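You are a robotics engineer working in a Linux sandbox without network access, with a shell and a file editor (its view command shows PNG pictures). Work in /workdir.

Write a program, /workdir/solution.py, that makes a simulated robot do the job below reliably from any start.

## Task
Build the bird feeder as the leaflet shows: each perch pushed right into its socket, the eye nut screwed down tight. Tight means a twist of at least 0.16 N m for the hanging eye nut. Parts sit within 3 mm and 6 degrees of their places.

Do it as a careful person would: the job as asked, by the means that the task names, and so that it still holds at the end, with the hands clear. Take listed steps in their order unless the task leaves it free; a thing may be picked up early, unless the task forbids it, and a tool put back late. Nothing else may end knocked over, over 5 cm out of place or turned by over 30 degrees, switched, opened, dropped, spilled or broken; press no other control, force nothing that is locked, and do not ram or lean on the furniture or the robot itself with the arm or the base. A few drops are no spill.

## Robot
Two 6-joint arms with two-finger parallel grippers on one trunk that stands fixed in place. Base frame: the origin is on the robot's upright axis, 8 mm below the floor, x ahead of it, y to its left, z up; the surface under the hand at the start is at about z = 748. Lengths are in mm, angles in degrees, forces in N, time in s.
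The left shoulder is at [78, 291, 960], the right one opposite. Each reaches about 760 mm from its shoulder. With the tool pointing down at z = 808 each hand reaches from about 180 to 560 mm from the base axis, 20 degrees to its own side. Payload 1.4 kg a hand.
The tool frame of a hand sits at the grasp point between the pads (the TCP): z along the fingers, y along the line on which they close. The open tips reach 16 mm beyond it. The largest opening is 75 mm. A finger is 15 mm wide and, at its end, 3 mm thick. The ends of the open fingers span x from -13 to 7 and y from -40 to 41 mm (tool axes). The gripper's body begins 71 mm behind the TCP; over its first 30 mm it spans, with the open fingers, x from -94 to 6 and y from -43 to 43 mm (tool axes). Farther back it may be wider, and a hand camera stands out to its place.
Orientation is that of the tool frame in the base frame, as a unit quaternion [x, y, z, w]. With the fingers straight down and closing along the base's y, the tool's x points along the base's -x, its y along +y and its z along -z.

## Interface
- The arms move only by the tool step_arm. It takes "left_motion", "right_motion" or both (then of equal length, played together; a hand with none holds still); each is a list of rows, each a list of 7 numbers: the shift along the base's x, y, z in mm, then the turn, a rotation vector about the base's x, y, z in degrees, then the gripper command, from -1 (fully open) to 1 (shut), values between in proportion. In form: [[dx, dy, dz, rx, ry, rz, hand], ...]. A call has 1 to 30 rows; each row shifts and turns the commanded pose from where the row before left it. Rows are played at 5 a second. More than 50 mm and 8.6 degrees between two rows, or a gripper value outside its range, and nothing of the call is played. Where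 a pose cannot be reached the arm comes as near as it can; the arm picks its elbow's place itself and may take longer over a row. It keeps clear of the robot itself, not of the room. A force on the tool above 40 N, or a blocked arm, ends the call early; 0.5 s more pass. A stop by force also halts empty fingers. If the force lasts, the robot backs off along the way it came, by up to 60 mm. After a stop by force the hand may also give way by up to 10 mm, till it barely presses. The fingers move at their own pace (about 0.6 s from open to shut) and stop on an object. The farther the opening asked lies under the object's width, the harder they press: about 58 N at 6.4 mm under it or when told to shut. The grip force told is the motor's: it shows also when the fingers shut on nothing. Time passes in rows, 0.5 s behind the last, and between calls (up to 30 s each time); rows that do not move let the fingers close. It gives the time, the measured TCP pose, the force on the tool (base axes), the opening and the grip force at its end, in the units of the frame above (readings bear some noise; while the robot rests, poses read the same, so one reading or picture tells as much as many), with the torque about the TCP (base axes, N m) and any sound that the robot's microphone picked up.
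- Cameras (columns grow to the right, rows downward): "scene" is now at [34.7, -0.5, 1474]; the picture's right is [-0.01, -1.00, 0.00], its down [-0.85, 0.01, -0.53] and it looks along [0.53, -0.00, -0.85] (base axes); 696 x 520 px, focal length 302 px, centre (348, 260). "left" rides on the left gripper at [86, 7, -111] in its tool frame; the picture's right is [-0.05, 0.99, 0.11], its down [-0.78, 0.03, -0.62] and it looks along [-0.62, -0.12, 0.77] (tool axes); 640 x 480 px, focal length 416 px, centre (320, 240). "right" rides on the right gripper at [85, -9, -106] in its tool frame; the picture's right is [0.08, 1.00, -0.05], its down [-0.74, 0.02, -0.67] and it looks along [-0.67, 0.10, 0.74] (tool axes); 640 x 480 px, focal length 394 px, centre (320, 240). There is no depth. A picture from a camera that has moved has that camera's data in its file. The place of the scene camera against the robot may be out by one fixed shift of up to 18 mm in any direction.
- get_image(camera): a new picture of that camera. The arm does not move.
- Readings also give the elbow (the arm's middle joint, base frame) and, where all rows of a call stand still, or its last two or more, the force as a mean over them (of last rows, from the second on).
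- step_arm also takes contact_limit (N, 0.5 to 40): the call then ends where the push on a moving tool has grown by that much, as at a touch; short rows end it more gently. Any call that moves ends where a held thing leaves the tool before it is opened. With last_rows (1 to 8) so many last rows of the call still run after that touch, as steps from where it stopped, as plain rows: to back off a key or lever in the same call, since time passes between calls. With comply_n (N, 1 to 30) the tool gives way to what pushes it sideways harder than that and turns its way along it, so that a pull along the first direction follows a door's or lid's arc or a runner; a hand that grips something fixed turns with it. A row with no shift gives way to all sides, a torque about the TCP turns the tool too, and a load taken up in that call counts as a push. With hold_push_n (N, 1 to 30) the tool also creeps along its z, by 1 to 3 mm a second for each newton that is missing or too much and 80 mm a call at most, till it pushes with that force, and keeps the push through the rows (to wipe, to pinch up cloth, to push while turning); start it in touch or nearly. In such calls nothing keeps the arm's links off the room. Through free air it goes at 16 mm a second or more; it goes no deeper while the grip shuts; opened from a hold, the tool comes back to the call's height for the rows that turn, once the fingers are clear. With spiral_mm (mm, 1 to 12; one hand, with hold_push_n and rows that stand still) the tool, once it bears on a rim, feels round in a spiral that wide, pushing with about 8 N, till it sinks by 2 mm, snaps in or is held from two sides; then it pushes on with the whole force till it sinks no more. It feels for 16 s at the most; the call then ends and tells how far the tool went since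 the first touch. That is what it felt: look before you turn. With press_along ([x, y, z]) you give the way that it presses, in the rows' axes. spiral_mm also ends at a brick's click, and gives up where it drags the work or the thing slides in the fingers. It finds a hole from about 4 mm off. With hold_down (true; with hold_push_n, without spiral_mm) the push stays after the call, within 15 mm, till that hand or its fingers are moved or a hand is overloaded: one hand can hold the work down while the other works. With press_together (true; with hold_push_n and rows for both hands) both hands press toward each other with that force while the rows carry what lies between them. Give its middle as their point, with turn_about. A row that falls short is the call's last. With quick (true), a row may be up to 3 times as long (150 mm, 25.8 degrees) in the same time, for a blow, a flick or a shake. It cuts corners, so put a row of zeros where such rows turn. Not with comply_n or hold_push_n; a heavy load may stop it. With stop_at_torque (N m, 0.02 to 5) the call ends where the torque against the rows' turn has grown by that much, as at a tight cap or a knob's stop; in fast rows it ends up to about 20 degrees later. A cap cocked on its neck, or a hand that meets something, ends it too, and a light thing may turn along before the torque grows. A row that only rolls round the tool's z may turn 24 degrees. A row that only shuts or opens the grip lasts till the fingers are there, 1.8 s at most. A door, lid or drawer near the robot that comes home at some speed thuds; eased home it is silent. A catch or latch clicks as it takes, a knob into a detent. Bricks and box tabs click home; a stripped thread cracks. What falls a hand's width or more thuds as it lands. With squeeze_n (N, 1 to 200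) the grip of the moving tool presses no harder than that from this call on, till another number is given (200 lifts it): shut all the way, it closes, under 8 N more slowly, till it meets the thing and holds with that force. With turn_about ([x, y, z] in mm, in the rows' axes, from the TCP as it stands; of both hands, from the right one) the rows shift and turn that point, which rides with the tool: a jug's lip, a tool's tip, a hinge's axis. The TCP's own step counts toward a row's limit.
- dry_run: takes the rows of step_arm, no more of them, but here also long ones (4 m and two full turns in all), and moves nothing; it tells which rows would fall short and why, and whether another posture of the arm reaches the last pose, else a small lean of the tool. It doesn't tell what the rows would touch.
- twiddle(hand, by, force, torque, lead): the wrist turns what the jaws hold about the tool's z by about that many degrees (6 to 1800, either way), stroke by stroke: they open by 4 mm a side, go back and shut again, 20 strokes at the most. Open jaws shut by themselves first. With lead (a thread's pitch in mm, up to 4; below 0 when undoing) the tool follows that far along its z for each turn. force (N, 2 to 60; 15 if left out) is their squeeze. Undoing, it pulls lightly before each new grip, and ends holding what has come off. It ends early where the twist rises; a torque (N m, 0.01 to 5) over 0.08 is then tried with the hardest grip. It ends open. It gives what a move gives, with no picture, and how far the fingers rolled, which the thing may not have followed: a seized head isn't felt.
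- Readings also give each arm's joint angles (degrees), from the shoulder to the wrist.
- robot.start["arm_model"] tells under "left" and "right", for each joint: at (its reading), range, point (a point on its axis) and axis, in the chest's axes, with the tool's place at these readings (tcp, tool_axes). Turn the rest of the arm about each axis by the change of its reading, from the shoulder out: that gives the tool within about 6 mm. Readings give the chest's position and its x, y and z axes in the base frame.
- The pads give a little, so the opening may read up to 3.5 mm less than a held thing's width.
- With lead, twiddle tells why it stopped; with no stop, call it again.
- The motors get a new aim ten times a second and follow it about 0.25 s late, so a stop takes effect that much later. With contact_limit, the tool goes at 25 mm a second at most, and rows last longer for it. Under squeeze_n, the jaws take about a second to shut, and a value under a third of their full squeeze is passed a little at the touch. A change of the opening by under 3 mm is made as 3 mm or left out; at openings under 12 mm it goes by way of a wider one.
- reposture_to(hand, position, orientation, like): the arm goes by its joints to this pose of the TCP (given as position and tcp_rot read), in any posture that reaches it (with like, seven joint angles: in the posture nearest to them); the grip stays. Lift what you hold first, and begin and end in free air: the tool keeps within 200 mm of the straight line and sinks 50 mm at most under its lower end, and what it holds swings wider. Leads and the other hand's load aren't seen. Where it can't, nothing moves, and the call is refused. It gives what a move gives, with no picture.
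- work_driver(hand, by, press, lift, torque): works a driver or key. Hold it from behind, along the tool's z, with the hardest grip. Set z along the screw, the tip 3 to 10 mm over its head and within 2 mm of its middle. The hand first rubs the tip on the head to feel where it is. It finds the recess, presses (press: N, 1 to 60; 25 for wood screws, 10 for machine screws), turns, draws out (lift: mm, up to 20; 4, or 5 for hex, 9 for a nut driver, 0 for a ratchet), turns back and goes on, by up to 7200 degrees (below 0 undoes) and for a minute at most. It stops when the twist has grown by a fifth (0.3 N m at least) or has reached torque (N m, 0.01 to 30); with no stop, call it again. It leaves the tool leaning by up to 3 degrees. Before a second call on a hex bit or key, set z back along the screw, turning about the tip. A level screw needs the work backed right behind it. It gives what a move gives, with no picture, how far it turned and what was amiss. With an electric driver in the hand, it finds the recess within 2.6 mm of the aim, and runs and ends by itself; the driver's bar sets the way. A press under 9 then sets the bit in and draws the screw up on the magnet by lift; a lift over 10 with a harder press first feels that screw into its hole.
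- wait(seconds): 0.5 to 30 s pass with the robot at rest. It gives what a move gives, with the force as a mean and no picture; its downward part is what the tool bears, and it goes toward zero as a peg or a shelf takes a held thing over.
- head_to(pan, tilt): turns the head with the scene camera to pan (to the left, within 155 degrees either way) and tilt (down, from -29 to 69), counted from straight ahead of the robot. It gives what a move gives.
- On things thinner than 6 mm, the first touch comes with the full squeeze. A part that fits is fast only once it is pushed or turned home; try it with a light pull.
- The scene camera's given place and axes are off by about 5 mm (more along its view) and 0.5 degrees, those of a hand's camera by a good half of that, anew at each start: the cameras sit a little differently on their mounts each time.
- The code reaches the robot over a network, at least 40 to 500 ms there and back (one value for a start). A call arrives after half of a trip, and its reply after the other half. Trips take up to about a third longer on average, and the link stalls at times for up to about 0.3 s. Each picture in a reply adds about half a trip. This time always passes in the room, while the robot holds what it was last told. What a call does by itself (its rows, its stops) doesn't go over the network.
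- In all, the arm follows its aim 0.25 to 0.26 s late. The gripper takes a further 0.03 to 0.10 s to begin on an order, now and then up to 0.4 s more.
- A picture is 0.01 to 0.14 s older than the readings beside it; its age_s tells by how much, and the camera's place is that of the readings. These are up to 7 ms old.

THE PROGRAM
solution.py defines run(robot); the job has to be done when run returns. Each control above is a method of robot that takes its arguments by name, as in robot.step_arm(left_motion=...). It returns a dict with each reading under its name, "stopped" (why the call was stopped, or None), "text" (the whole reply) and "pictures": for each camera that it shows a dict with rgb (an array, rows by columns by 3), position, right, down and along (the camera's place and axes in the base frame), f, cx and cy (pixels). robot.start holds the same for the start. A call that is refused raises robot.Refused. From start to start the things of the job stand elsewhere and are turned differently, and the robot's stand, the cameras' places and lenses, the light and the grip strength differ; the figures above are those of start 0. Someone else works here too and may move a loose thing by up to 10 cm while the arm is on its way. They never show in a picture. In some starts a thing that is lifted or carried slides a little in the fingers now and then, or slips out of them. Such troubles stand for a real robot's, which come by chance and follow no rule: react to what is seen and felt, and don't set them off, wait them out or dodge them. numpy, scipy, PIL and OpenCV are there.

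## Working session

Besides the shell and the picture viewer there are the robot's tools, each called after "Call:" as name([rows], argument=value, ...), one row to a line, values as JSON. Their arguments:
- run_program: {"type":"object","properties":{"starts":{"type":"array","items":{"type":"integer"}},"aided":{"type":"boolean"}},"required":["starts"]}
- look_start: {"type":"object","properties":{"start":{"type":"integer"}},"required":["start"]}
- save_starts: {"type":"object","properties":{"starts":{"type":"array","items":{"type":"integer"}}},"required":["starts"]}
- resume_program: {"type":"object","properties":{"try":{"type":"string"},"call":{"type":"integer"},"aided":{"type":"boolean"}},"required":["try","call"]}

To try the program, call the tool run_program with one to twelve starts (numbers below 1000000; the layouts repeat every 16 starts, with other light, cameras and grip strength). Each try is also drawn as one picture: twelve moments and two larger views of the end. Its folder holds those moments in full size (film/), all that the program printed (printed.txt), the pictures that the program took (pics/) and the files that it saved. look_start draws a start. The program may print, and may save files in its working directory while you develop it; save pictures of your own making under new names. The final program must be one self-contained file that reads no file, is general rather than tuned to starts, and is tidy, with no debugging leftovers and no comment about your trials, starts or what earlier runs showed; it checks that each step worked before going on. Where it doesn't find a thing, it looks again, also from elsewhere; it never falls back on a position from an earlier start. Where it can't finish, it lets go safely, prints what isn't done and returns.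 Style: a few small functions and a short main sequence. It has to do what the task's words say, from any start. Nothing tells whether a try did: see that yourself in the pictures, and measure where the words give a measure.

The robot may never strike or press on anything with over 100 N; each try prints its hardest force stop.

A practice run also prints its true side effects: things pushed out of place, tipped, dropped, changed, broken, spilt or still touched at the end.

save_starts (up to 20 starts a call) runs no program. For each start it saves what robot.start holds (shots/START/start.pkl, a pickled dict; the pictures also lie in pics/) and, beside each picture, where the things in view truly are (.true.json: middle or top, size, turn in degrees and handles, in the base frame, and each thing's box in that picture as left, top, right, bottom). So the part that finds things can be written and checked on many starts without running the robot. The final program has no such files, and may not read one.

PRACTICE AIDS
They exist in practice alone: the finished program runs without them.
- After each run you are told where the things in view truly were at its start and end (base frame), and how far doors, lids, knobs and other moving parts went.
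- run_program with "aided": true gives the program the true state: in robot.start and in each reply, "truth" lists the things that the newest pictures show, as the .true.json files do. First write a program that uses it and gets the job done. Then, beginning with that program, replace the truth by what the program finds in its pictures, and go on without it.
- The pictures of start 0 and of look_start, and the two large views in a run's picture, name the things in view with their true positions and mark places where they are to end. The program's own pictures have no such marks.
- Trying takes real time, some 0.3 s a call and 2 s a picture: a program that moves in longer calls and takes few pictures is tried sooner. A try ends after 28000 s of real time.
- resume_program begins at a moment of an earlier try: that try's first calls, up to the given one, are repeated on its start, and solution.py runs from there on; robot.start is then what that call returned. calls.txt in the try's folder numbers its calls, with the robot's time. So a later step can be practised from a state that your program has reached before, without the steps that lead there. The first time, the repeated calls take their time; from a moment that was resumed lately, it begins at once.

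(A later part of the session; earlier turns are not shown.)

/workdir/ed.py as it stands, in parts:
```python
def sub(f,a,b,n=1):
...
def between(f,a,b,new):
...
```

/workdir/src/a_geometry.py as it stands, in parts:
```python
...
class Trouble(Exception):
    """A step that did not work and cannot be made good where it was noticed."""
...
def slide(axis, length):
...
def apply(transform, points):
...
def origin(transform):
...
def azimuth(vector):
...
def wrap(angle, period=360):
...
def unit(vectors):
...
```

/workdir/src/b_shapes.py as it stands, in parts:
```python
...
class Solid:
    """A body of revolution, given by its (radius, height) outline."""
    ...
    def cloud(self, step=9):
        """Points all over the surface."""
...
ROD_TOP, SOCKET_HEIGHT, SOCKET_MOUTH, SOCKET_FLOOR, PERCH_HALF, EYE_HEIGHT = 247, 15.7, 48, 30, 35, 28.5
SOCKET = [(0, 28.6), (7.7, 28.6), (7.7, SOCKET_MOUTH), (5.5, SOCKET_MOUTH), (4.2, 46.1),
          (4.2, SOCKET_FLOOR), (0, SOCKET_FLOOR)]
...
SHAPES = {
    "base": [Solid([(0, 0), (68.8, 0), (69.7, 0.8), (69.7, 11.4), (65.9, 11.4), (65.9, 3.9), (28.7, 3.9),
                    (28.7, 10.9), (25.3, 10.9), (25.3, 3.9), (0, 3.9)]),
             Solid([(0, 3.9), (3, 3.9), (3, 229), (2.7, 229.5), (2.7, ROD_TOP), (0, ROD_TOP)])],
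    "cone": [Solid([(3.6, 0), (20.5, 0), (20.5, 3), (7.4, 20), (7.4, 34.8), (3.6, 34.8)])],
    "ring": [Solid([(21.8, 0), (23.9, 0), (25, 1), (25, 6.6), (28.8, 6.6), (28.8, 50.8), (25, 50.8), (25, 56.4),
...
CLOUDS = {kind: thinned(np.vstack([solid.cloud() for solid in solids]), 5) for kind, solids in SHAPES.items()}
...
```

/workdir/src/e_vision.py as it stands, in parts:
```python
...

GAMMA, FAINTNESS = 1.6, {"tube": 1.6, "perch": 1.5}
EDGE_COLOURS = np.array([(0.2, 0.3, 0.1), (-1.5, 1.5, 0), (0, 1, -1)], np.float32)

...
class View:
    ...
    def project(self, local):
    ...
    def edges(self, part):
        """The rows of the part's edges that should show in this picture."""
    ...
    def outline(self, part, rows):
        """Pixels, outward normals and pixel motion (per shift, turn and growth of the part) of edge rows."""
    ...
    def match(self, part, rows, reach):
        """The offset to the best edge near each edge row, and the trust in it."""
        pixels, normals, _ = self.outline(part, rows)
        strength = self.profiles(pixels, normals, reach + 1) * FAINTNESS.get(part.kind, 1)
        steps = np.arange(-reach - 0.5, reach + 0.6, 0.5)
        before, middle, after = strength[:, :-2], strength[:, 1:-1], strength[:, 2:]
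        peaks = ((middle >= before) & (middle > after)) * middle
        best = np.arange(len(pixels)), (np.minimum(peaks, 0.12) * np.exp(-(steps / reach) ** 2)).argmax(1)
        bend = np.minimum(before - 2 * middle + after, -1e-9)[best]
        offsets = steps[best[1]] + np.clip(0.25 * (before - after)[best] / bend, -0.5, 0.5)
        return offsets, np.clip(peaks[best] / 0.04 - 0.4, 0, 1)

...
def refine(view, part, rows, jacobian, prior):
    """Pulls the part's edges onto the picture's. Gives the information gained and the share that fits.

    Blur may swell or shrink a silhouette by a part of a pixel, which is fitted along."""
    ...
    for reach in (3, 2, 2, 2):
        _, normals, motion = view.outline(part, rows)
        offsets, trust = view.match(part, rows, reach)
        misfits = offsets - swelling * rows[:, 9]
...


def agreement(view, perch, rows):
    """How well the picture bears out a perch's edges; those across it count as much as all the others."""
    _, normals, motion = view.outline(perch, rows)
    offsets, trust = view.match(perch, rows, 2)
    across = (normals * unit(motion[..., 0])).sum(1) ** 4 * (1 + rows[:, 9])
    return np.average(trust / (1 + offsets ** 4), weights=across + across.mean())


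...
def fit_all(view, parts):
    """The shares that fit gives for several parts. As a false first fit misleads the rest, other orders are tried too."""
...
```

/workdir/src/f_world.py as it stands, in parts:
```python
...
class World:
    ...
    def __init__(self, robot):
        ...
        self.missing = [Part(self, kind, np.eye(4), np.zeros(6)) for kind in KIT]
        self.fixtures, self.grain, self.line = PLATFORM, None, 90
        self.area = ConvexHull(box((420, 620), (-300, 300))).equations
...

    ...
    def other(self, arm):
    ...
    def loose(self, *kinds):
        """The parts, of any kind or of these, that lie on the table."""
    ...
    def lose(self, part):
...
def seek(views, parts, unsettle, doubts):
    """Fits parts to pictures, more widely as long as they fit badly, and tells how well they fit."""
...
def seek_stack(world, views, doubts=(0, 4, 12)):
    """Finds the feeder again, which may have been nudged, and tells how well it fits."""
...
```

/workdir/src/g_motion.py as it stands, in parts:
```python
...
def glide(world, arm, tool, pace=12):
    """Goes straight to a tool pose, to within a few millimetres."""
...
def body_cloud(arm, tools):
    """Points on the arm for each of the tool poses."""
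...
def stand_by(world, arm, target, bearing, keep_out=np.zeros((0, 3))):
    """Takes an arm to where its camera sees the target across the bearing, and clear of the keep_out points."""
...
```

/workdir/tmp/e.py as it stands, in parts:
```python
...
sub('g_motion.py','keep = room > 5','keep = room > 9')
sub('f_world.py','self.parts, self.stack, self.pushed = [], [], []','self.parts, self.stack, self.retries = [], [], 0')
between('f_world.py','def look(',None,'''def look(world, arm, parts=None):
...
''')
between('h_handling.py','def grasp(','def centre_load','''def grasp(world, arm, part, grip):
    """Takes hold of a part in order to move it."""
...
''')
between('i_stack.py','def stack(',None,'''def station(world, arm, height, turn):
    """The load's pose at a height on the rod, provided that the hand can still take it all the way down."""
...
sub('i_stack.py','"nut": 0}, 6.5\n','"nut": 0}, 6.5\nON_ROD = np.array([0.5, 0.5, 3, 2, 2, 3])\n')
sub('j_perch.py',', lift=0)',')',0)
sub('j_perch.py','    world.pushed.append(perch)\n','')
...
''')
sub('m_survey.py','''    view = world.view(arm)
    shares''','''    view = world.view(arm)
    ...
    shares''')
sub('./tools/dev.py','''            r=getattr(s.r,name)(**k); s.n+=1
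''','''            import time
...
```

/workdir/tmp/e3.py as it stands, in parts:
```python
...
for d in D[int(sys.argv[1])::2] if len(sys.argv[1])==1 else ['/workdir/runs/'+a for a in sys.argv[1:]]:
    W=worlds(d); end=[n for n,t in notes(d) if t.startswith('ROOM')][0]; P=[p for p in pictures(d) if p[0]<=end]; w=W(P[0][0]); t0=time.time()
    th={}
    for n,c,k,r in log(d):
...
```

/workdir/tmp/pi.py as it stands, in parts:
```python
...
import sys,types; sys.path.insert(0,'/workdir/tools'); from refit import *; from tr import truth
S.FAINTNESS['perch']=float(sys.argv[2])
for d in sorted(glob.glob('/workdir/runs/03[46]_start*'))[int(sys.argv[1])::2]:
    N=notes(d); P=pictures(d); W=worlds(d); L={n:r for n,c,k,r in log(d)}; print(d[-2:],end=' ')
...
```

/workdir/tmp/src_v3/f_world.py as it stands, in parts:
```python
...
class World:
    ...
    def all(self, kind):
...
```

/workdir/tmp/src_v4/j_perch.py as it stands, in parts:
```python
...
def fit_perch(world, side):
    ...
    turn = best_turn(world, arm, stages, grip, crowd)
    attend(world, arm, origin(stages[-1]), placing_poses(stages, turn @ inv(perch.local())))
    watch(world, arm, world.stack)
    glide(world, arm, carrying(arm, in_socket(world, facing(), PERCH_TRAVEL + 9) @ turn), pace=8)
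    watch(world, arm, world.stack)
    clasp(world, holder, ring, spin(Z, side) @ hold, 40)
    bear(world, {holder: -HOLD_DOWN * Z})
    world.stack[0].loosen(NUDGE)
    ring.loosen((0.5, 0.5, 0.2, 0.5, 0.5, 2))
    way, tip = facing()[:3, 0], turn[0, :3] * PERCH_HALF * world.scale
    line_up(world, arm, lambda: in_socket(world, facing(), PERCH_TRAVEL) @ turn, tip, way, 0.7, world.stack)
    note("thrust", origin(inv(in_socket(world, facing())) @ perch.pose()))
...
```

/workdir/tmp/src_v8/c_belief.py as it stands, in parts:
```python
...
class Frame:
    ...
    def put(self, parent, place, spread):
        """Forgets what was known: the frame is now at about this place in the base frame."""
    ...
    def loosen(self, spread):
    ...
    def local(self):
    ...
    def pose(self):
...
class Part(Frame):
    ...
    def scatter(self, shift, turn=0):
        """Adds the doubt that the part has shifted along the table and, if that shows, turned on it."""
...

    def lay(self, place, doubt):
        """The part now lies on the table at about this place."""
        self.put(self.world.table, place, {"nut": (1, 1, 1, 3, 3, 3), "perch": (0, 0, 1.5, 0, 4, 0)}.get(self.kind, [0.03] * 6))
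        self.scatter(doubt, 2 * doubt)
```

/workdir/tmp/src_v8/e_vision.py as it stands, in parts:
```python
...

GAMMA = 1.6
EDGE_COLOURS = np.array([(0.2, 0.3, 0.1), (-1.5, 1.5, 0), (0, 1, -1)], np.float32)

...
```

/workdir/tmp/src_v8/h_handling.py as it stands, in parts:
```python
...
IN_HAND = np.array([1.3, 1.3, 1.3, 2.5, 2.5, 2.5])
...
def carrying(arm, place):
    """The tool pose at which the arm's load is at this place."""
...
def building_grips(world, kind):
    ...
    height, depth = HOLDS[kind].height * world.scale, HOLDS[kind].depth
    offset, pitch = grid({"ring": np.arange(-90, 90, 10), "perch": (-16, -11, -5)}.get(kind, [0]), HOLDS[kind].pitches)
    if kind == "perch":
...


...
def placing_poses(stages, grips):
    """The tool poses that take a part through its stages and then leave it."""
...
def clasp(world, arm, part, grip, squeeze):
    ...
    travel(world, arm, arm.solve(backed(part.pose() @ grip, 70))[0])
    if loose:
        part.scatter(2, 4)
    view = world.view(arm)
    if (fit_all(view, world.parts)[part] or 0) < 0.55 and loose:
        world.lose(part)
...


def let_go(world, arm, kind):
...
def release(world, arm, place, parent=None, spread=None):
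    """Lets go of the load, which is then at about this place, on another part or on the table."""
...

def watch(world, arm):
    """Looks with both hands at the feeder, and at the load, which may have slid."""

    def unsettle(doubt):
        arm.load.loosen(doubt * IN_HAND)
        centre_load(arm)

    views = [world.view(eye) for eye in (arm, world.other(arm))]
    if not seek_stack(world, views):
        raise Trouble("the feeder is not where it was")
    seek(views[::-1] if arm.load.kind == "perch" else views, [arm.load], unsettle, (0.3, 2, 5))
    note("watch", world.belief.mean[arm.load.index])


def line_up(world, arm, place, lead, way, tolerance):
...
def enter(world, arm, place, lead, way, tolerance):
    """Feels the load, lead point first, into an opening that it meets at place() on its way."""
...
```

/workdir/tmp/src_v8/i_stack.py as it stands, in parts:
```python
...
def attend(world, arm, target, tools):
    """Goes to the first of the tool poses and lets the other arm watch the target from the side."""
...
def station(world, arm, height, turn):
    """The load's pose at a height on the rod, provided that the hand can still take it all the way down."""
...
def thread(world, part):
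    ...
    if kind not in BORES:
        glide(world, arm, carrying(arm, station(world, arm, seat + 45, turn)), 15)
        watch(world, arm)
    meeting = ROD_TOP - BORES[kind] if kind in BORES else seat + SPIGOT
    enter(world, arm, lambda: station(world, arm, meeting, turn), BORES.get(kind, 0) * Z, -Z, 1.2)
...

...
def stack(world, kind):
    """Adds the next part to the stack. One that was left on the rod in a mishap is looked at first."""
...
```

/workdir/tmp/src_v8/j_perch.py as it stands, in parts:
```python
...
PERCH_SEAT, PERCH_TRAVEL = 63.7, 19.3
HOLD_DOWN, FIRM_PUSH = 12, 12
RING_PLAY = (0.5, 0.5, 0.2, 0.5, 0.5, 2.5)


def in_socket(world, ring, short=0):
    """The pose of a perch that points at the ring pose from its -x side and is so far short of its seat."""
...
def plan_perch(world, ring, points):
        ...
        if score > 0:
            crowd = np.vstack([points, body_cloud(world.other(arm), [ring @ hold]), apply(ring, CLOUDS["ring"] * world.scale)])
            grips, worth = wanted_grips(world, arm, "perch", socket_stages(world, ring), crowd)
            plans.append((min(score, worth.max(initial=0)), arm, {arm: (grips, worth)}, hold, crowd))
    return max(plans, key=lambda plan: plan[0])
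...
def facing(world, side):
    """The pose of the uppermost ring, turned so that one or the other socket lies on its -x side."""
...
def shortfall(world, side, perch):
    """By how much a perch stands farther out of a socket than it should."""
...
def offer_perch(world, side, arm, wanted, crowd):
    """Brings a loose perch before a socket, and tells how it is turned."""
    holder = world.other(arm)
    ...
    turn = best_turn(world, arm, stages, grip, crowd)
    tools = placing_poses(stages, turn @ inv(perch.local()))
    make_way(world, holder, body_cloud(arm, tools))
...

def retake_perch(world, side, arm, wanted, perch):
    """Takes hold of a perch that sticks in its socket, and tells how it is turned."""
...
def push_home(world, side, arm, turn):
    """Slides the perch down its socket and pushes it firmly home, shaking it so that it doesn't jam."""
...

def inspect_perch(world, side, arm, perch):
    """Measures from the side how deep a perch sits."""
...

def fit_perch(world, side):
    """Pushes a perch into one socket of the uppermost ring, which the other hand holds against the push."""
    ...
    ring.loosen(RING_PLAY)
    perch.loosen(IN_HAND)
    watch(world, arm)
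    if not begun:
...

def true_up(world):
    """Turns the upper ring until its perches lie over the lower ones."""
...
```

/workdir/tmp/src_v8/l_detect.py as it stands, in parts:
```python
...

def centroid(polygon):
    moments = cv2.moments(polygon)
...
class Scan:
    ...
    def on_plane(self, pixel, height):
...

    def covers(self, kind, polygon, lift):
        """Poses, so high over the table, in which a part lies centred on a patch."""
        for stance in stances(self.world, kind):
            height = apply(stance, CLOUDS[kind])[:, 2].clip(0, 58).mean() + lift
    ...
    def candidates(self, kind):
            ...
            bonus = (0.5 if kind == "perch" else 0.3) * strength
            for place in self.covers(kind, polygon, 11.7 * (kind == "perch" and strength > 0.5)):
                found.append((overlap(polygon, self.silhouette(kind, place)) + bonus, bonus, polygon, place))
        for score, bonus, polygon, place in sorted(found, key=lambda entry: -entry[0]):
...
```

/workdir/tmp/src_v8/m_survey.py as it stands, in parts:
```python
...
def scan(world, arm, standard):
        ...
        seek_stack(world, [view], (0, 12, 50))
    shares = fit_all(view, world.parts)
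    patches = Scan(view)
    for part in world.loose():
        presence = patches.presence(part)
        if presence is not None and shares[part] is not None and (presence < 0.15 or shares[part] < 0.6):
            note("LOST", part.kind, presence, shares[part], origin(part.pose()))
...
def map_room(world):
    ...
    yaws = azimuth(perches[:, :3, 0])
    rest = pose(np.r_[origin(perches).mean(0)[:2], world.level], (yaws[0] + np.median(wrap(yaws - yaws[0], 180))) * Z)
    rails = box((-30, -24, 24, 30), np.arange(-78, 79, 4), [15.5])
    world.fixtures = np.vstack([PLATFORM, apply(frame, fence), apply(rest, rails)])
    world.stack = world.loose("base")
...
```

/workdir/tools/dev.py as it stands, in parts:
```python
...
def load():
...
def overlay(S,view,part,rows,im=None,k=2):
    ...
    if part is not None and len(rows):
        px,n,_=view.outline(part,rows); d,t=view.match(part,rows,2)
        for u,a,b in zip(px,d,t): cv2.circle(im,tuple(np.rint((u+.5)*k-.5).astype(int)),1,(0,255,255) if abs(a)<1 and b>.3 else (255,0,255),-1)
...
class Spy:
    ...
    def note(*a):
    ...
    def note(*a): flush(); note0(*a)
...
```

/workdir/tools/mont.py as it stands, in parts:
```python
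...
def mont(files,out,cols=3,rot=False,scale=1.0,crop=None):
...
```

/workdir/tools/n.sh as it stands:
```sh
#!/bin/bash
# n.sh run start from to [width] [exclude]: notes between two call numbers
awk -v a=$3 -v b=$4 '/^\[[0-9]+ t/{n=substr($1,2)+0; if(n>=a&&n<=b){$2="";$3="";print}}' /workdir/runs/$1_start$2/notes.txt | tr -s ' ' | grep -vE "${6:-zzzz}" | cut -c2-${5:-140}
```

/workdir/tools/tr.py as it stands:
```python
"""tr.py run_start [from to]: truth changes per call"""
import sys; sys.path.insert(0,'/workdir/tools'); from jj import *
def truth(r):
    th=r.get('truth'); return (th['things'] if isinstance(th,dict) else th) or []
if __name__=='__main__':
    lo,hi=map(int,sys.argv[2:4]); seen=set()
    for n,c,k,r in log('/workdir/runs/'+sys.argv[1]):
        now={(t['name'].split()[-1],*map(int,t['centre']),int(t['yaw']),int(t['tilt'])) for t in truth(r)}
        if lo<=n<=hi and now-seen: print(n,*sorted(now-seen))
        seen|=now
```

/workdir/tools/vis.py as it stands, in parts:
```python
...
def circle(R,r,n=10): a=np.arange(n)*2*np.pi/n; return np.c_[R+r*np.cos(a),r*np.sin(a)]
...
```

```bash
cd /workdir && cat > tmp/e1.py <<'EOF'
from ed import *
sub('e_vision.py','GAMMA, FAINTNESS = 1.6, {"tube": 1.6, "perch": 1.5}\n','GAMMA = 1.6\n')
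sub('e_vision.py',' * FAINTNESS.get(part.kind, 1)',' * (1.6 if part.kind == "tube" else 1)')
sub('./tmp/pi.py',"S.FAINTNESS['perch']=float(sys.argv[2])\n","")
between('c_belief.py','    def lay(',None,'''    def lay(self, place, doubt):
        """The part now lies at about this place: on the table or, for a perch, perhaps on its rest."""
        spread, world = [0.03] * 6 if abs(place[2, 2]) > 0.98 else (1, 1, 1, 3, 3, 3), self.world
        if self.kind == "perch":
            height, askew = REST_HEIGHT if place[2, 3] > world.level + 9 else 4, 1 + 4 * (world.retries in (2, 4))
            place = pose(np.r_[place[:2, 3], world.level + height * world.scale], azimuth(place[:3, 0]) * Z)
            spread = (10, 0, 0.7 * askew, 0, askew, 0)
        self.put(world.table, place, spread)
        self.scatter(doubt, 2 * doubt)


''')
sub('b_shapes.py','SOCKET = [','REST_HEIGHT = 15.7\nSOCKET = [')
sub('h_handling.py','''    if loose:
        part.scatter(2, 4)
    view = world.view(arm)
    if (fit_all(view, world.parts)[part] or 0) < 0.55 and loose:''','''    if loose and part.kind == "perch":
        part.lay(part.pose(), 2)
    elif loose:
        part.scatter(2, 4)
    view = world.view(arm)
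    if (fit_all(view, world.parts)[part] or 0) < 0.55 and loose:''')
sub('h_handling.py','''        if loose:
            world.lose(part)
        raise Trouble(f"the jaws''','''        if loose or reached and part not in world.stack:
            world.lose(part)
        raise Trouble(f"the jaws''')
sub('h_handling.py','"perch": (-16, -11, -5)','"perch": (-15, -10, -4, 4)')
sub('m_survey.py','shares[part] < 0.6)','shares[part] < 0.6 - 0.1 * (presence > 0.5))')
between('m_survey.py','    rest = pose(','    rails','''    rest = pose(np.r_[origin(perches).mean(0)[:2], world.level], (yaws[0] + np.median(wrap(yaws - yaws[0], 180))) * Z)
    rest = rest @ slide(X, np.median(origin(inv(rest) @ perches)[:, 0]))
''')
sub('j_perch.py','''RING_PLAY = (0.5, 0.5, 0.2, 0.5, 0.5, 2.5)
''','''RING_PLAY, IN_SOCKET = (0.5, 0.5, 0.2, 0.5, 0.5, 2.5), (7, 0.6, 0.6, 0, 2.5, 2.5)
MOUTH_GUARD = Solid([(0, SOCKET_MOUTH + 5), (11, SOCKET_MOUTH), (11, SOCKET_MOUTH + 5)], SHAPES["ring"][2].frame).cloud(4)
''')
sub('j_perch.py','''            crowd = np.vstack([points, body_cloud(world.other(arm), [ring @ hold]), apply(ring, CLOUDS["ring"] * world.scale)])
''','''            crowd = np.vstack([points, body_cloud(world.other(arm), [ring @ hold]),
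                               apply(ring, np.vstack([CLOUDS["ring"], MOUTH_GUARD]) * world.scale)])
''')
between('j_perch.py','    tools = placing_poses(stages, turn @ inv(perch.local()))','def retake_perch','''    attend(world, arm, origin(stages[-1]), placing_poses(stages, turn @ inv(perch.local())))
    perch.loosen((5, 0, 0, 0, 0, 0))
    watch(world, arm)
    glide(world, arm, carrying(arm, in_socket(world, facing(world, side), PERCH_TRAVEL + 12) @ turn), 8)
    perch.loosen((3, 0, 0, 0, 0, 0))
    watch(world, arm)
    return turn


''')
sub('j_perch.py','"""Brings a loose perch before a socket, and tells how it is turned."""','"""Brings a loose perch before a socket, sees from the side how it is held, and tells how it is turned."""')
between('j_perch.py','def inspect_perch','def fit_perch','''def measure_perch(world, side, arm, perch):
    """Looks from the side, with one hand and if need be the other, how deep a perch sits. Tells whether that showed."""
    world.stack[0].scatter(2)
    world.stack[-1].loosen(RING_PLAY)
    for eye in (arm, world.other(arm)):
        stand_by(world, eye, origin(perch.pose()), azimuth(perch.pose()[:3, 0]))
        view = world.view(eye)
        seek_stack(world, [view])
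        share = fit_all(view, [perch])[perch] or 0
        note("PERCHED", shortfall(world, side, perch), azimuth(world.stack[-1].pose()[:3, 0]), share and agreement(view, perch, view.edges(perch)))
        if share > 0.7 and agreement(view, perch, view.edges(perch)) > 0.6 and shortfall(world, side, perch) > -2.5:
            return True
        perch.put(world.stack[-1], in_socket(world, facing(world, side)), IN_SOCKET)
    return False


''')
between('j_perch.py','''    perch.loosen(IN_HAND)
''','def true_up','''    watch(world, arm)
    if not begun:
        enter(world, arm, lambda: in_socket(world, facing(world, side), PERCH_TRAVEL - 1) @ turn,
              turn[0, :3] * PERCH_HALF * world.scale, facing(world, side)[:3, 0], 1.2)
    push_home(world, side, arm, turn)
    release(world, arm, in_socket(world, facing(world, side)), ring, IN_SOCKET)
    let_go(world, holder, "ring")
    if not measure_perch(world, side, arm, perch) and not begun:
        raise Trouble("a perch cannot be made out and has to be felt for")
    if shortfall(world, side, perch) > 1.5 + 0.5 * world.retries:
        raise Trouble("a perch is not home")


''')
sub('i_stack.py','''        glide(world, arm, carrying(arm, station(world, arm, seat + 45, turn)), 15)
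        watch(world, arm)
''','''        aside = slide(unit(arm.pose()[:3, 2] * (1, 1, 0)), -6)
        glide(world, arm, aside @ arm.pose())
        glide(world, arm, aside @ carrying(arm, station(world, arm, seat + 32, turn)), 15)
        watch(world, arm)
''')
sub('h_handling.py','''    seek(views[::-1] if arm.load.kind == "perch" else views, [arm.load], unsettle, (0.3, 2, 5))
''','''    if arm.load.kind == "perch":
        seek(views[::-1], [arm.load], unsettle, (0.3, 2, 5) if len(views[1].edges(arm.load)) > 60 else [0.3])
    else:
        seek(views, [arm.load], unsettle, (0.3, 2, 5))
''')
EOF
PYTHONPATH=$PYTHONPATH:/workdir python tmp/e1.py; python tmp/e3.py 0 > tmp/o0.txt & python tmp/e3.py 1 > tmp/o1.txt; wait; cat tmp/o0.txt tmp/o1.txt | cut -c1-200; grep -n -m1 'STEP tight' runs/036_start30/notes.txt runs/036_start41/notes.txt
```

```text
20 23s  (3 h18 t2) (0 h17 t2) (3 h6 t0) (2 h17 t-0) |
22 18s  (7 h9 t-5) (-0 h16 t-0) (1 h16 t-0) (0 h16 t1) BAD perch 8 -2; |
24 12s  (-1 h16 t1) (-3 h15 t1) (0 h16 t1) (-1 h17 t-1) | 3:Lpe0.79/0.00
27 24s  (1 h16 t1) (-0 h17 t-0) (0 h16 t1) (1 h17 t1) |
29 18s  (0 h15 t1) (-1 h15 t-0) (-6 h17 t-4) (0 h15 t1) |
34 185s  (1 h15 t0) (0 h15 t0) (1 h15 t1) (-0 h16 t0) | 3:Lpe0.48/0.00 8:Lpe0.40/0.00 63:Lpe0.19/0.59 65:Lpe0.03/0.69
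21 25s  (0 h15 t1) (1 h16 t0) (0 h17 t0) (1 h16 t0) |
23 24s  (1 h17 t-0) (1 h17 t-1) (1 h16 t0) (1 h15 t-1) BAD ring 7 0; BAD ring 8 -0; | 3:Lpe0.78/0.00 4:Lpe0.11/0.00
26 21s  (1 h15 t0) (1 h15 t-0) (1 h15 t1) (-2 h17 t-2) | 8:Lpe0.91/0.00
28 35s  (-0 h15 t0) (23 h15 t-5) (24 h15 t-2) (1 h16 t-1) BAD perch 23 -3; BAD perch 24 -1; BAD nut 6 170; | 7:Lpe0.06/0.76
30 19s  (0 h16 t1) (1 h16 t1) (1 h17 t1) (-0 h16 t1) |
41 18s  (0 h15 t0) (-0 h15 t0) (-1 h15 t1) (-0 h16 t0) |
runs/036_start30/notes.txt:1083:[705 t1600 w3095] STEP tightening the nut
runs/036_start41/notes.txt:1088:[713 t1451 w2447] STEP tightening the nutTraceback (most recent call last):
  File "/workdir/tmp/e3.py", line 16, in <module>
    v=viewof(w,name,p); w.view=lambda arm:v; S.scan(w,None,(1.85,1.65,1.45)[min(i//13,2)])
                                             ~~~~~~^^^^^^^^^^^^^^^^^^^^^^^^^^^^^^^^^^^^^^^
  File "/workdir/src/m_survey.py", line 19, in scan
    detect(view, part, standard)
    ~~~~~~^^^^^^^^^^^^^^^^^^^^^^
  File "/workdir/src/l_detect.py", line 168, in detect
    sighted(view, part, place)
    ~~~~~~~^^^^^^^^^^^^^^^^^^^
  File "/workdir/src/l_detect.py", line 155, in sighted
    part.lay(place, 4)
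    ~~~~~~~~^^^^^^^^^^
  File "/workdir/src/c_belief.py", line 95, in lay
    height, askew = REST_HEIGHT if place[2, 3] > world.level + 9 else 4, 1 + 4 * (world.retries in (2, 4))
                                                                                  ^^^^^^^^^^^^^
AttributeError: 'World' object has no attribute 'retries'
Traceback (most recent call last):
  File "/workdir/tmp/e3.py", line 16, in <module>
    v=viewof(w,name,p); w.view=lambda arm:v; S.scan(w,None,(1.85,1.65,1.45)[min(i//13,2)])
                                             ~~~~~~^^^^^^^^^^^^^^^^^^^^^^^^^^^^^^^^^^^^^^^
  File "/workdir/src/m_survey.py", line 19, in scan
    detect(view, part, standard)
    ~~~~~~^^^^^^^^^^^^^^^^^^^^^^
  File "/workdir/src/l_detect.py", line 168, in detect
    sighted(view, part, place)
    ~~~~~~~^^^^^^^^^^^^^^^^^^^
  File "/workdir/src/l_detect.py", line 155, in sighted
    part.lay(place, 4)
    ~~~~~~~~^^^^^^^^^^
  File "/workdir/src/c_belief.py", line 95, in lay
    height, askew = REST_HEIGHT if place[2, 3] > world.level + 9 else 4, 1 + 4 * (world.retries in (2, 4))
                                                                                  ^^^^^^^^^^^^^
AttributeError: 'World' object has no attribute 'retries'
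```

```bash
cd /workdir && cat > tmp/e1.py <<'EOF'
from ed import *
sub('./tmp/e3.py',"t0=time.time()\n","t0=time.time(); w.retries=0; w.rest=None; ims=[]\n")
sub('./tmp/e3.py',"    E=[]\n","""        if len(sys.argv[1])>1 and w.loose('perch'):
            c=v.project(S.apply(S.inv(v.camera.pose()),np.mean([S.origin(q.pose()) for q in w.loose('perch')],0))); k=4 if name=='scene' else 1.6
            im=cv2.warpAffine(v.rgb,np.array([[-k,0,160+k*c[0]],[0,-k,160+k*c[1]]]),(320,320),flags=cv2.INTER_CUBIC); r=[(q,v.edges(q)) for q in w.loose('perch')]
            for q,e in r:
                if len(e):
                    for u in v.outline(q,e)[0]: cv2.circle(im,tuple(np.rint((160,160)-k*(u-c)).astype(int)),0,(0,0,255),-1)
            cv2.putText(im,str(i),(5,20),0,.6,(255,0,255),2); ims+=[im]*any(len(e) for q,e in r)
    if ims: from mont import mont; mont(ims[:10],'tmp/m.png',5)
    E=[]
""")
sub('l_detect.py','''            for place in self.covers(kind, polygon, 11.7 * (kind == "perch" and strength > 0.5)):
''','''            for place in self.covers(kind, polygon):
''')
sub('l_detect.py','''    def covers(self, kind, polygon, lift):
        """Poses, so high over the table, in which a part lies centred on a patch."""
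''','''    def covers(self, kind, polygon):
        """Poses in which a part lies centred on a patch."""
        lift = (REST_HEIGHT - 4) * (kind == "perch" and over_rest(self.world, self.on_plane(centroid(polygon), REST_HEIGHT)))
''')
sub('l_detect.py','''def centroid(''','''def over_rest(world, point):
    """Whether a point is over the perches' rest; until that is mapped, any point may be."""
    return world.rest is None or (abs(apply(inv(world.rest), point)) < (30, 85, 99)).all()


def centroid(''')
sub('f_world.py','self.fixtures, self.grain, self.line = PLATFORM, None, 90','self.fixtures, self.rest, self.grain, self.line = PLATFORM, None, None, 90')
sub('m_survey.py','    rest = rest @ slide','    world.rest = rest @ slide')
sub('m_survey.py','apply(rest, rails)','apply(world.rest, rails)')
EOF
PYTHONPATH=$PYTHONPATH:/workdir python tmp/e1.py; python tmp/e3.py 036_start28
```

```text
28 34s  (-0 h15 t0) (23 h15 t-5) (24 h16 t-2) (0 h16 t-0) BAD perch 23 -3; BAD perch 24 -1; BAD nut 2 7; |
```

View /workdir/tmp/m.png

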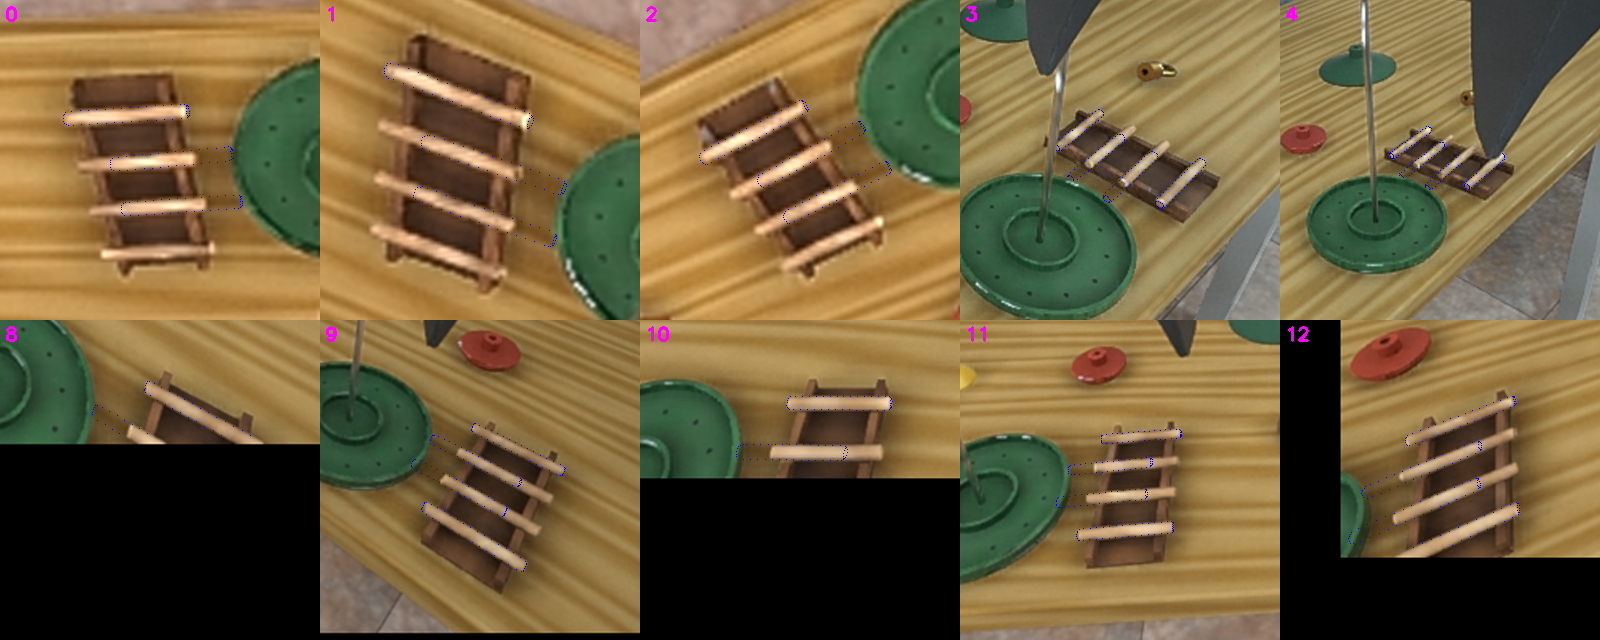

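```bash
cd /workdir && cat > tmp/e1.py <<'EOF'
from ed import *
sub('e_vision.py','''and the trust in it."""
        pixels''','''its strength, and the trust in it."""
        pixels''')
sub('e_vision.py','return offsets, np.clip(peaks[best]','return offsets, peaks[best], np.clip(peaks[best]')
sub('e_vision.py','offsets, trust = view.match(part, rows, reach)','offsets, _, trust = view.match(part, rows, reach)')
sub('e_vision.py','offsets, trust = view.match(perch, rows, 2)','offsets, strength, trust = view.match(perch, rows, 2)')
sub('e_vision.py','np.average(trust / (1 + offsets ** 4),','np.average((trust + 2 * strength / (strength + 0.15)) / (2 + 2 * offsets ** 4),')
sub('./tools/dev.py','d,t=view.match','d,_,t=view.match',0)
sub('m_survey.py','''    shares = fit_all(view, world.parts)
''','''    for perch in world.loose("perch"):
        perch.loosen((8, 0, 0.3, 0, 0.3, 0))
    shares = fit_all(view, world.parts)
''')
sub('./tmp/e3.py','if p[0]<=end];','if p[0]<=end][:26];')
sub('./tmp/pi.py','<.75 or','<.6 or')
EOF
PYTHONPATH=$PYTHONPATH:/workdir python tmp/e1.py; python tmp/e3.py 0 > tmp/o0.txt & python tmp/e3.py 1 > tmp/o1.txt; wait; cat tmp/o0.txt tmp/o1.txt | cut -c1-170;  export OMP_NUM_THREADS=1; python tmp/pi.py 0 > tmp/o0.txt & python tmp/pi.py 1  > tmp/o1.txt; wait; cat tmp/o0.txt tmp/o1.txt
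```

```text
20 21s  (1 h17 t-1) (2 h16 t-0) (0 h16 t0) (5 h16 t-0) |
22 14s  (-1 h16 t1) (-1 h16 t-1) (-5 h16 t1) (-0 h16 t1) |
24 11s  (-1 h16 t1) (-2 h16 t1) (-0 h17 t1) (0 h16 t-1) |
27 22s  (-0 h17 t2) (-2 h17 t2) (-1 h16 t1) (-2 h17 t2) |
29 15s  (-1 h15 t1) (2 h17 t0) (1 h16 t1) (-0 h16 t-1) |
34 55s  (0 h16 t1) (-0 h16 t0) (0 h16 t0) (-2 h17 t-0) | 18:Lpe0.12/0.75
16 10s  (0 h16 t1) (-1 h17 t1) (-1 h16 t-0) (-1 h16 t-1) |
18 24s  (1 h16 t1) (1 h15 t-0) (0 h15 t-0) (1 h15 t-0) | 4:Ltu0.68/0.00
25 15s  (1 h15 t0) (2 h16 t1) (-5 h15 t-0) (1 h16 t0) | 8:Ltu0.81/0.00
21 22s  (2 h14 t0) (3 h16 t-0) (2 h14 t-0) (2 h14 t-0) |
23 15s  (-1 h16 t-1) (0 h16 t-1) (0 h16 t-1) (-0 h13 t-0) BAD perch 6 -8; |
26 17s  (0 h16 t0) (0 h15 t-0) (0 h15 t1) (1 h16 t0) |
28 30s  (-0 h16 t1) (22 h17 t-4) (1 h16 t1) (1 h16 t-1) BAD perch 23 -2; | 10:Lpe0.03/0.60
30 14s  (0 h17 t0) (-1 h17 t2) (1 h17 t0) (-1 h18 t1) |
41 18s  (1 h16 t-0) (0 h14 t-0) (-1 h16 t1) (0 h15 t-0) |
17 16s  (0 h15 t-0) (-1 h15 t-0) (-1 h16 t-1) (-2 h16 t-1) |
19 17s  (-1 h19 t0) (1 h15 t1) (-0 h16 t1) (1 h16 t1) | 9:Lnu0.61/0.00
31 21s  (0 h18 t-0) (1 h18 t-1) (0 h18 t-1) (1 h18 t-1) |
16 18 25 20 [200] 64,63 -6.7/-5.5 22 24 27 [158] 0,25 -0.0 (0,8 8.0)/-0.4 [219] 60,41 -1.1/0.6 [497] 86,65 -0.5 (90,71 11.5)/-0.8 29 34 17 19 31 [182] 83,65 0.2 (55,49 25.3)/-0.1 [229] 62,34 -3.6 (72,46 1.3)/-0.1 21 [345] 100,90 -1.7 (100,90 -0.7)/-0.2 [395] 95,103 0.4 (90,104 2.4)/1.1 [438] 92,105 1.2 (84,105 5.0)/0.6 23 26 [212] 83,40 1.4 (99,89 3.5)/3.2 28 [210] 58,52 16.3/14.6 30 [208] 82,63 -2.0/0.1 [490] 63,47 8.4 (59,46 -4.6)/-0.7 41 [196] 67,51 -1.1/-0.4 
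```

```bash
cd /workdir && tools/n.sh 036 41 713 900 150 'look|settle|seek|found' | cut -c1-110 | tail -32; python - <<'EOF'
import sys; sys.path.insert(0,'/workdir/tools'); from refit import *
for st in (30,41):
  for n,c,k,r in log(f'/workdir/runs/036_start{st}'):
    if n>700 and r.get('stopped'): print(n,r['stopped'],r['left_grip_width'],r['right_grip_width'])
EOF
```

```text
774 gap 3.79
776 STROKE 101.32 29.2
778 STOPPED stopped in row 19 (right hand): the held thing left the tool; the commanded pose is now the measur
780 TROUBLE a move ended early (stopped in row 19 (right hand): the held thing left the tool; the commanded po
783 STOPPED None ['right hand out of reach, approached as far as the arm can: row 7 (row 7: the arm would meet
785 TROUBLE a move ended early (out of reach)
797 STROKES [-18.55 18. 12.43 72. ]
798 stand by -60 390 20 0.52
801 gap 3.19
805 STROKE 101.51 0.0
805 TROUBLE the jaws missed the eye
818 STROKES [-18.14 18. 12.43 72. ]
819 stand by -60 390 20 0.52
822 gap 2.98
826 STROKE 101.39 5.8
832 gap 2.15
835 STROKE 101.9 29.5
837 STOPPED stopped in row 18 (right hand): the held thing left the tool; the commanded pose is now the measur
839 TROUBLE a move ended early (stopped in row 18 (right hand): the held thing left the tool; the commanded po
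852 STROKES [-17.23 18. 12.43 72. ]
853 stand by -60 390 20 0.52
856 gap 1.86
859 STROKE 101.35 29.8
865 gap 1.74
868 STROKE 23.77 5.8
874 gap 1.59
877 STOPPED stopped in row 1 (right hand): the held thing left the tool; the commanded pose is now the measure
879 TROUBLE a move ended early (stopped in row 1 (right hand): the held thing left the tool; the commanded pos
892 STROKES [-17.37 18. 12.43 72. ]
893 stand by -60 390 20 0.52
896 gap 1.28
899 STROKE 101.32 5.5
722 stopped in row 17 (left hand): the held thing left the tool; the commanded pose is now the measured one 5.8 61.7
778 stopped in row 19 (right hand): the held thing left the tool; the commanded pose is now the measured one 74.5 5.8
837 stopped in row 18 (right hand): the held thing left the tool; the commanded pose is now the measured one 74.5 5.8
877 stopped in row 1 (right hand): the held thing left the tool; the commanded pose is now the measured one 74.5 0.0
```

```bash
cd /workdir && grep -h "STROKE " runs/03[456]_*/notes.txt | awk '{printf "%d/%s ", $5, $6}' | fold -w 200 | head -12; echo; python tools/jj.py 036 41 right 872 879 2>&1 | cut -c1-200; python tools/tr.py 036_start41 870 900 | cut -c1-250; python tools/ov.py 036_start41 873 874 -k 340,380,940,860 -s 1 -c 2
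```

```text
0/4.33 0/4.62 0/4.26 0/4.03 0/3.8 0/3.61 0/3.18 0/2.88 0/2.51 0/2.34 0/1.87 0/1.76 0/1.48 0/1.24 0/1.04 0/0.86 0/0.69 0/0.61 0/-0.1 0/4.42 0/4.61 0/4.4 0/4.21 0/4.02 0/3.77 0/3.51 0/3.1 0/2.93 0/2.63 
0/2.47 0/2.2 0/2.03 0/1.83 0/1.44 0/1.06 0/1.11 0/0.78 0/0.7 0/4.87 0/4.66 0/4.31 0/4.08 0/3.84 0/3.68 0/3.47 0/3.03 0/2.78 0/2.55 0/2.28 0/2.02 0/1.73 0/1.5 0/1.24 0/1.05 0/0.93 0/0.71 0/5.32 0/5.2 0
/4.91 0/5.0 0/4.95 0/4.7 0/4.45 0/4.74 0/4.49 0/4.96 0/5.11 0/5.23 0/4.64 0/5.13 0/4.88 0/4.63 0/4.38 0/4.14 0/3.89 0/3.64 0/3.39 0/3.14 0/2.89 0/2.65 0/2.78 0/2.54 0/2.29 0/2.04 0/2.26 0/2.01 0/1.76 
0/1.51 0/1.26 0/1.02 0/0.77 0/0.52 0/1.06 0/0.81 0/0.56 0/0.31 0/0.07 0/-0.18 0/-0.43 0/-0.68 0/-0.93 0/-1.18 0/-1.42 0/-1.67 0/-1.92 0/-2.17 0/-2.42 0/-2.66 0/-2.91 0/-3.16 0/-3.41 0/-3.66 0/-3.91 0/
-4.15 0/-4.4 0/-4.65 0/-4.9 0/-5.15 0/-5.39 0/-5.64 0/-5.89 0/-6.14 0/-6.39 0/-6.64 0/-7.53 0/-7.78 0/-8.03 0/-8.28 0/-8.52 0/-8.77 0/-9.02 0/-9.27 0/-9.52 0/-9.76 0/-10.01 0/-10.26 0/-10.51 0/-10.76 
0/-11.01 0/-11.25 0/-11.5 0/-11.75 0/-12.0 0/-12.25 0/-12.5 0/-12.74 0/-12.99 0/-13.24 0/-13.49 0/-13.74 0/-13.98 0/-14.23 0/-14.49 0/-14.74 0/-14.98 0/-15.23 0/-15.48 0/-15.73 0/-15.99 0/-16.24 0/-16
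.5 0/-16.76 0/-17.03 0/-17.29 0/-17.54 0/-17.8 0/-18.06 0/-18.32 0/-18.57 0/-18.83 0/-19.09 0/-19.34 0/-19.6 0/-19.85 0/-20.1 0/-20.36 0/-20.61 0/-20.87 0/-21.12 0/-21.37 0/-21.62 0/-21.87 0/-22.12 0/
-22.38 0/-22.63 0/-22.88 0/-23.13 0/-23.38 0/4.01 0/4.44 0/3.72 0/3.18 0/3.29 0/2.83 0/2.42 0/2.09 0/2.05 0/1.61 0/1.46 0/1.22 0/1.22 0/0.9 0/0.76 0/0.63 154/6.0 101/29.5 29/6.0 101/30.0 25/6.0 102/30
.0 23/6.0 101/29.8 24/5.8 102/30.0 21/6.0 101/29.8 24/6.0 102/30.0 18/5.8 101/30.0 23/5.8 101/29.8 23/5.5 95/29.5 145/28.5 165/6.1 101/31.0 28/6.1 100/31.4 26/6.1 100/31.0 28/6.1 101/31.0 27/6.1 101/3
1.0 29/6.1 101/31.0 28/6.1 100/30.7 31/5.8 170/5.6 102/28.8 21/5.6 102/28.6 23/5.6 102/28.8 23/5.6 102/28.8 25/5.6 102/28.8 26/5.6 102/28.8 23/5.6 102/28.4 25/5.2 102/28.2 155/6.0 102/29.5 30/5.8 101/
29.8 28/5.8 101/30.0 33/6.0 101/29.5 28/6.0 101/29.5 29/6.0 101/29.5 31/6.0 101/29.5 29/6.0 101/29.2 30/5.5 49/6.2 101/31.2 27/6.2 101/31.6 25/6.2 101/31.6 25/6.2 101/31.2 28/6.2 101/31.6 26/6.2 101/3
1.6 27/6.2 101/31.6 27/6.2 100/31.6 26/5.9 102/30.8 164/5.9 101/31.5 27/6.1 101/31.7 25/6.1 101/31.7 25/6.1 102/31.9 28/5.9 101/31.5 26/6.1 101/31.7 24/6.1 101/31.7 25/6.1 102/31.3 22/5.8 112/5.9 100/

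872 2  0.06  0.13 -0.16 -0.01  0.03 -0.04 | -0.02 -0.04  0.13 -0.10 -0.01 -0.02 |  0.08  0.17 -0.29  0.09  0.05 -0.01
875 26 -25.76 -2.34  5.36 -5.33 -121.38 -53.74 | -25.65 -2.12  5.21 -5.42 -121.15 -53.63 | -0.11 -0.22  0.15  0.09 -0.22 -0.11
876 14 -0.26 -0.38  0.17  0.11 -0.34 -0.18 | -0.31 -0.55  0.52 -0.04 -0.28 -0.04 |  0.05  0.16 -0.35  0.16 -0.06 -0.14
877 2  0.05  0.16 -0.35  0.16 -0.06 -0.14 |  0.31 -0.19 -1.03 -2.09 -3.03  0.41 | -0.26  0.36  0.68  2.25  2.98 -0.55
870 ('nut', 609, -66, 1001, 151, 0) ('roof', 610, -66, 961, -100, 0) ('tube', 609, -67, 920, 158, 0)
877 ('nut', 609, -66, 1001, 114, 0) ('perch', 600, -5, 859, -81, 3) ('roof', 610, -67, 961, -100, 0)
899 ('nut', 609, -66, 1001, 72, 0) ('perch', 600, -4, 859, -81, 3) ('perch', 618, -129, 766, -82, 23) ('ring', 609, -66, 781, 98, 0) ('ring', 610, -67, 873, 99, 0) ('roof', 609, -66, 961, -100, 0) ('tube', 610, -66, 920, 158, 0)
```

View /workdir/tmp/m.png

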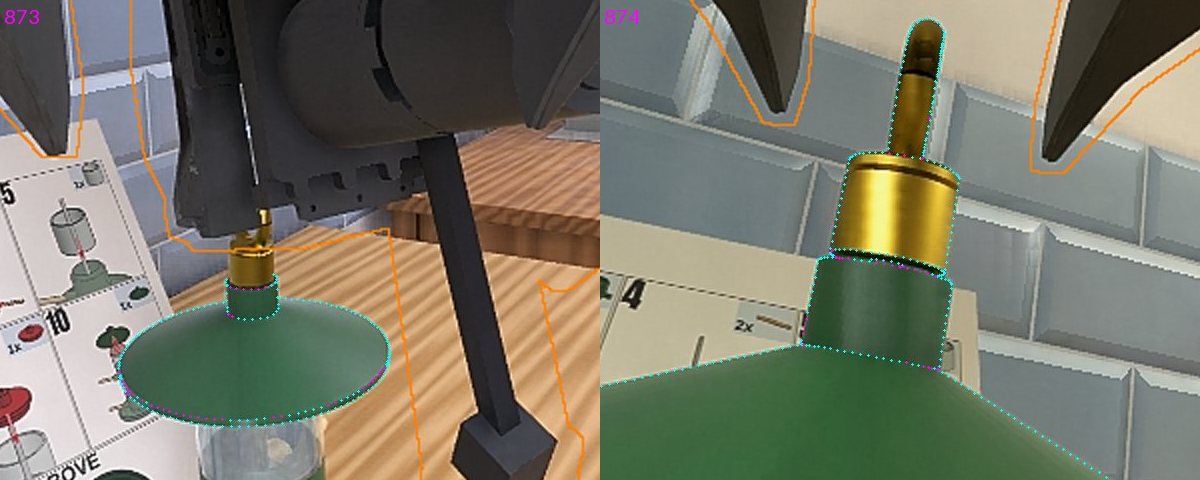

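```bash
cd /workdir && python tools/tp.py 036_start41 190 900 | fold -w 200 | head -30; grep -E "STEP|TRUE UP|TROUBLE" runs/036_start41/notes.txt | cut -d' ' -f1,4- | cut -c1-50 | tr '\n' ' '
```

```text
191-(0 -0 -2 y0 dz14) 210+(45 -1 17 y0 dz11) 212+(46 -1 17 y0 dz11) 219-(0 -0 -1 y1 dz14) 222+(32 3 -5 y0 dz9) 225+(24 1 -2 y0 dz9) 225-(0 -0 -2 y1 dz14) 226+(24 2 -2 y0 dz9) 227+(22 -1 1 y0 dz10) 230
+(24 3 -5 y0 dz9) 231+(23 1 -1 y0 dz9) 232+(23 1 0 y0 dz9) 234+(15 -1 -1 y0 dz9) 234-(0 -0 -1 y0 dz14) 235+(13 -0 0 y0 dz10) 240+(12 -0 0 y0 dz10) 241+(-1 0 0 y0 dz9) 244-(0 -0 -1 y0 dz14) 245+(0 0 0 
y0 dz9) 246+(0 0 1 y0 dz10) 247+(0 0 -1 y0 dz12) 249-(-0 1 -2 y0 dz14) 300-(0 -0 -1 y0 dz14) 340+(1 -0 -1 y0 dz13) 341+(-0 0 -1 y0 dz12) 345+(-0 -1 -1 y0 dz13) 345-(-0 -0 -2 y0 dz14) 394-(1 -0 -2 y0 d
z14) 415+(-16 -15 227 y-8 dz28) 416+(43 -2 19 y0 dz9) 420+(44 -2 17 y0 dz9) 426+(30 -0 -2 y0 dz8) 429+(24 2 -1 y0 dz9) 430+(25 1 -2 y0 dz8) 431+(25 -0 -1 y0 dz8) 434+(19 -0 -4 y0 dz9) 435+(18 1 -4 y0 
dz9) 438+(19 1 -4 y-1 dz9) 439+(24 3 -6 y-1 dz9) 442+(26 -1 -2 y0 dz8) 443+(24 -2 -1 y0 dz8) 444+(24 1 -3 y0 dz8) 447+(25 -1 0 y0 dz9) 448+(25 -2 2 y0 dz8) 449+(23 0 -2 y0 dz8) 452+(25 -0 -3 y0 dz9) 4
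53+(24 -1 -1 y0 dz8) 454+(25 1 0 y1 dz9) 457+(19 1 -3 y0 dz9) 460+(1 1 -1 y0 dz12) 460+(18 2 -2 y0 dz9) 461+(18 2 -3 y0 dz9) 462+(23 4 -5 y-1 dz9) 465+(25 -1 2 y0 dz9) 466+(26 0 -1 y0 dz9) 467+(26 -1 
-3 y0 dz9) 470+(23 -0 -1 y0 dz9) 471+(22 2 0 y0 dz8) 472+(23 3 0 y0 dz8) 475+(24 1 -3 y0 dz8) 476+(25 -2 -1 y0 dz8) 479+(17 1 -1 y0 dz8) 480+(17 0 0 y0 dz8) 481+(12 -0 0 y-2 dz9) 486+(12 -0 0 y-1 dz8)
 487+(-0 -1 1 y-1 dz9) 490+(-0 0 0 y0 dz9) 493+(-0 0 -2 y0 dz12) 508-(41 -2 22 y0 dz9) 515+(-0 0 -1 y1 dz12) 518-(28 0 -1 y0 dz10) 521+(-0 0 -1 y1 dz12) 521-(22 0 1 y0 dz10) 522-(22 1 -2 y0 dz10) 523-
(23 -1 3 y0 dz10) 526-(25 -0 -1 y0 dz10) 527-(22 -1 2 y1 dz10) 528-(23 0 -2 y1 dz10) 531-(21 -2 2 y0 dz10) 532-(23 -2 1 y0 dz10) 533-(24 -0 1 y0 dz11) 536-(15 -0 0 y0 dz10) 537-(13 -1 1 y1 dz11) 538-(
12 -1 0 y1 dz10) 542-(6 -1 0 y2 dz11) 542-(1 -0 -2 y0 dz14) 543-(0 -1 0 y1 dz10) 545+(0 0 -1 y0 dz11) 545-(-1 -0 1 y0 dz10) 546+(1 -1 -2 y-1 dz13) 548-(0 -0 -1 y1 dz13) 611+(1 -1 -2 y-2 dz14) 611+(0 0
 -1 y0 dz12) 611-(0 -0 -1 y1 dz13) 612+(-0 0 -1 y1 dz12) 615+(-0 -1 -1 y0 dz12) 615-(0 -0 -1 y1 dz13) 616-(0 -0 -1 y1 dz14) 732+(1 -2 -2 y-2 dz14) 778-(0 -1 -1 y1 dz14) 829-(-0 -0 -1 y1 dz14) 837+(-0 
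0 -1 y0 dz12) 861+(1 -1 -2 y-1 dz14) 877+(-0 -1 -1 y0 dz12) 899+(1 0 -1 y0 dz12) 899-(1 -0 -2 y0 dz15) 
[0 STEP finding the parts [30 STEP mapping the table [30 STEP making room round the base [30 STEP cone [74 STEP lower ring [144 STEP first perch [196 STEP second perch [254 STEP lower tube [257 TROUBLE the tube is not where it was [301 TROUBLE the right arm is held back [351 STEP upper ring [404 STEP third perch [500 STEP fourth perch [555 STEP lining up the perches [555 TRUE UP -1.19 [555 STEP upper tube [621 STEP lid [654 STEP roof [687 STEP eye nut [713 STEP tightening the nut [780 TROUBLE a move ended early (stopped in row 19 [785 TROUBLE a move ended early (out of reach) [805 TROUBLE the jaws missed the eye [839 TROUBLE a move ended early (stopped in row 18 [879 TROUBLE a move ended early (stopped in row 1  [956 TROUBLE a move ended early (out of reach)   note('STEP',name); insist(w,step,*a); dev.checkp 
```

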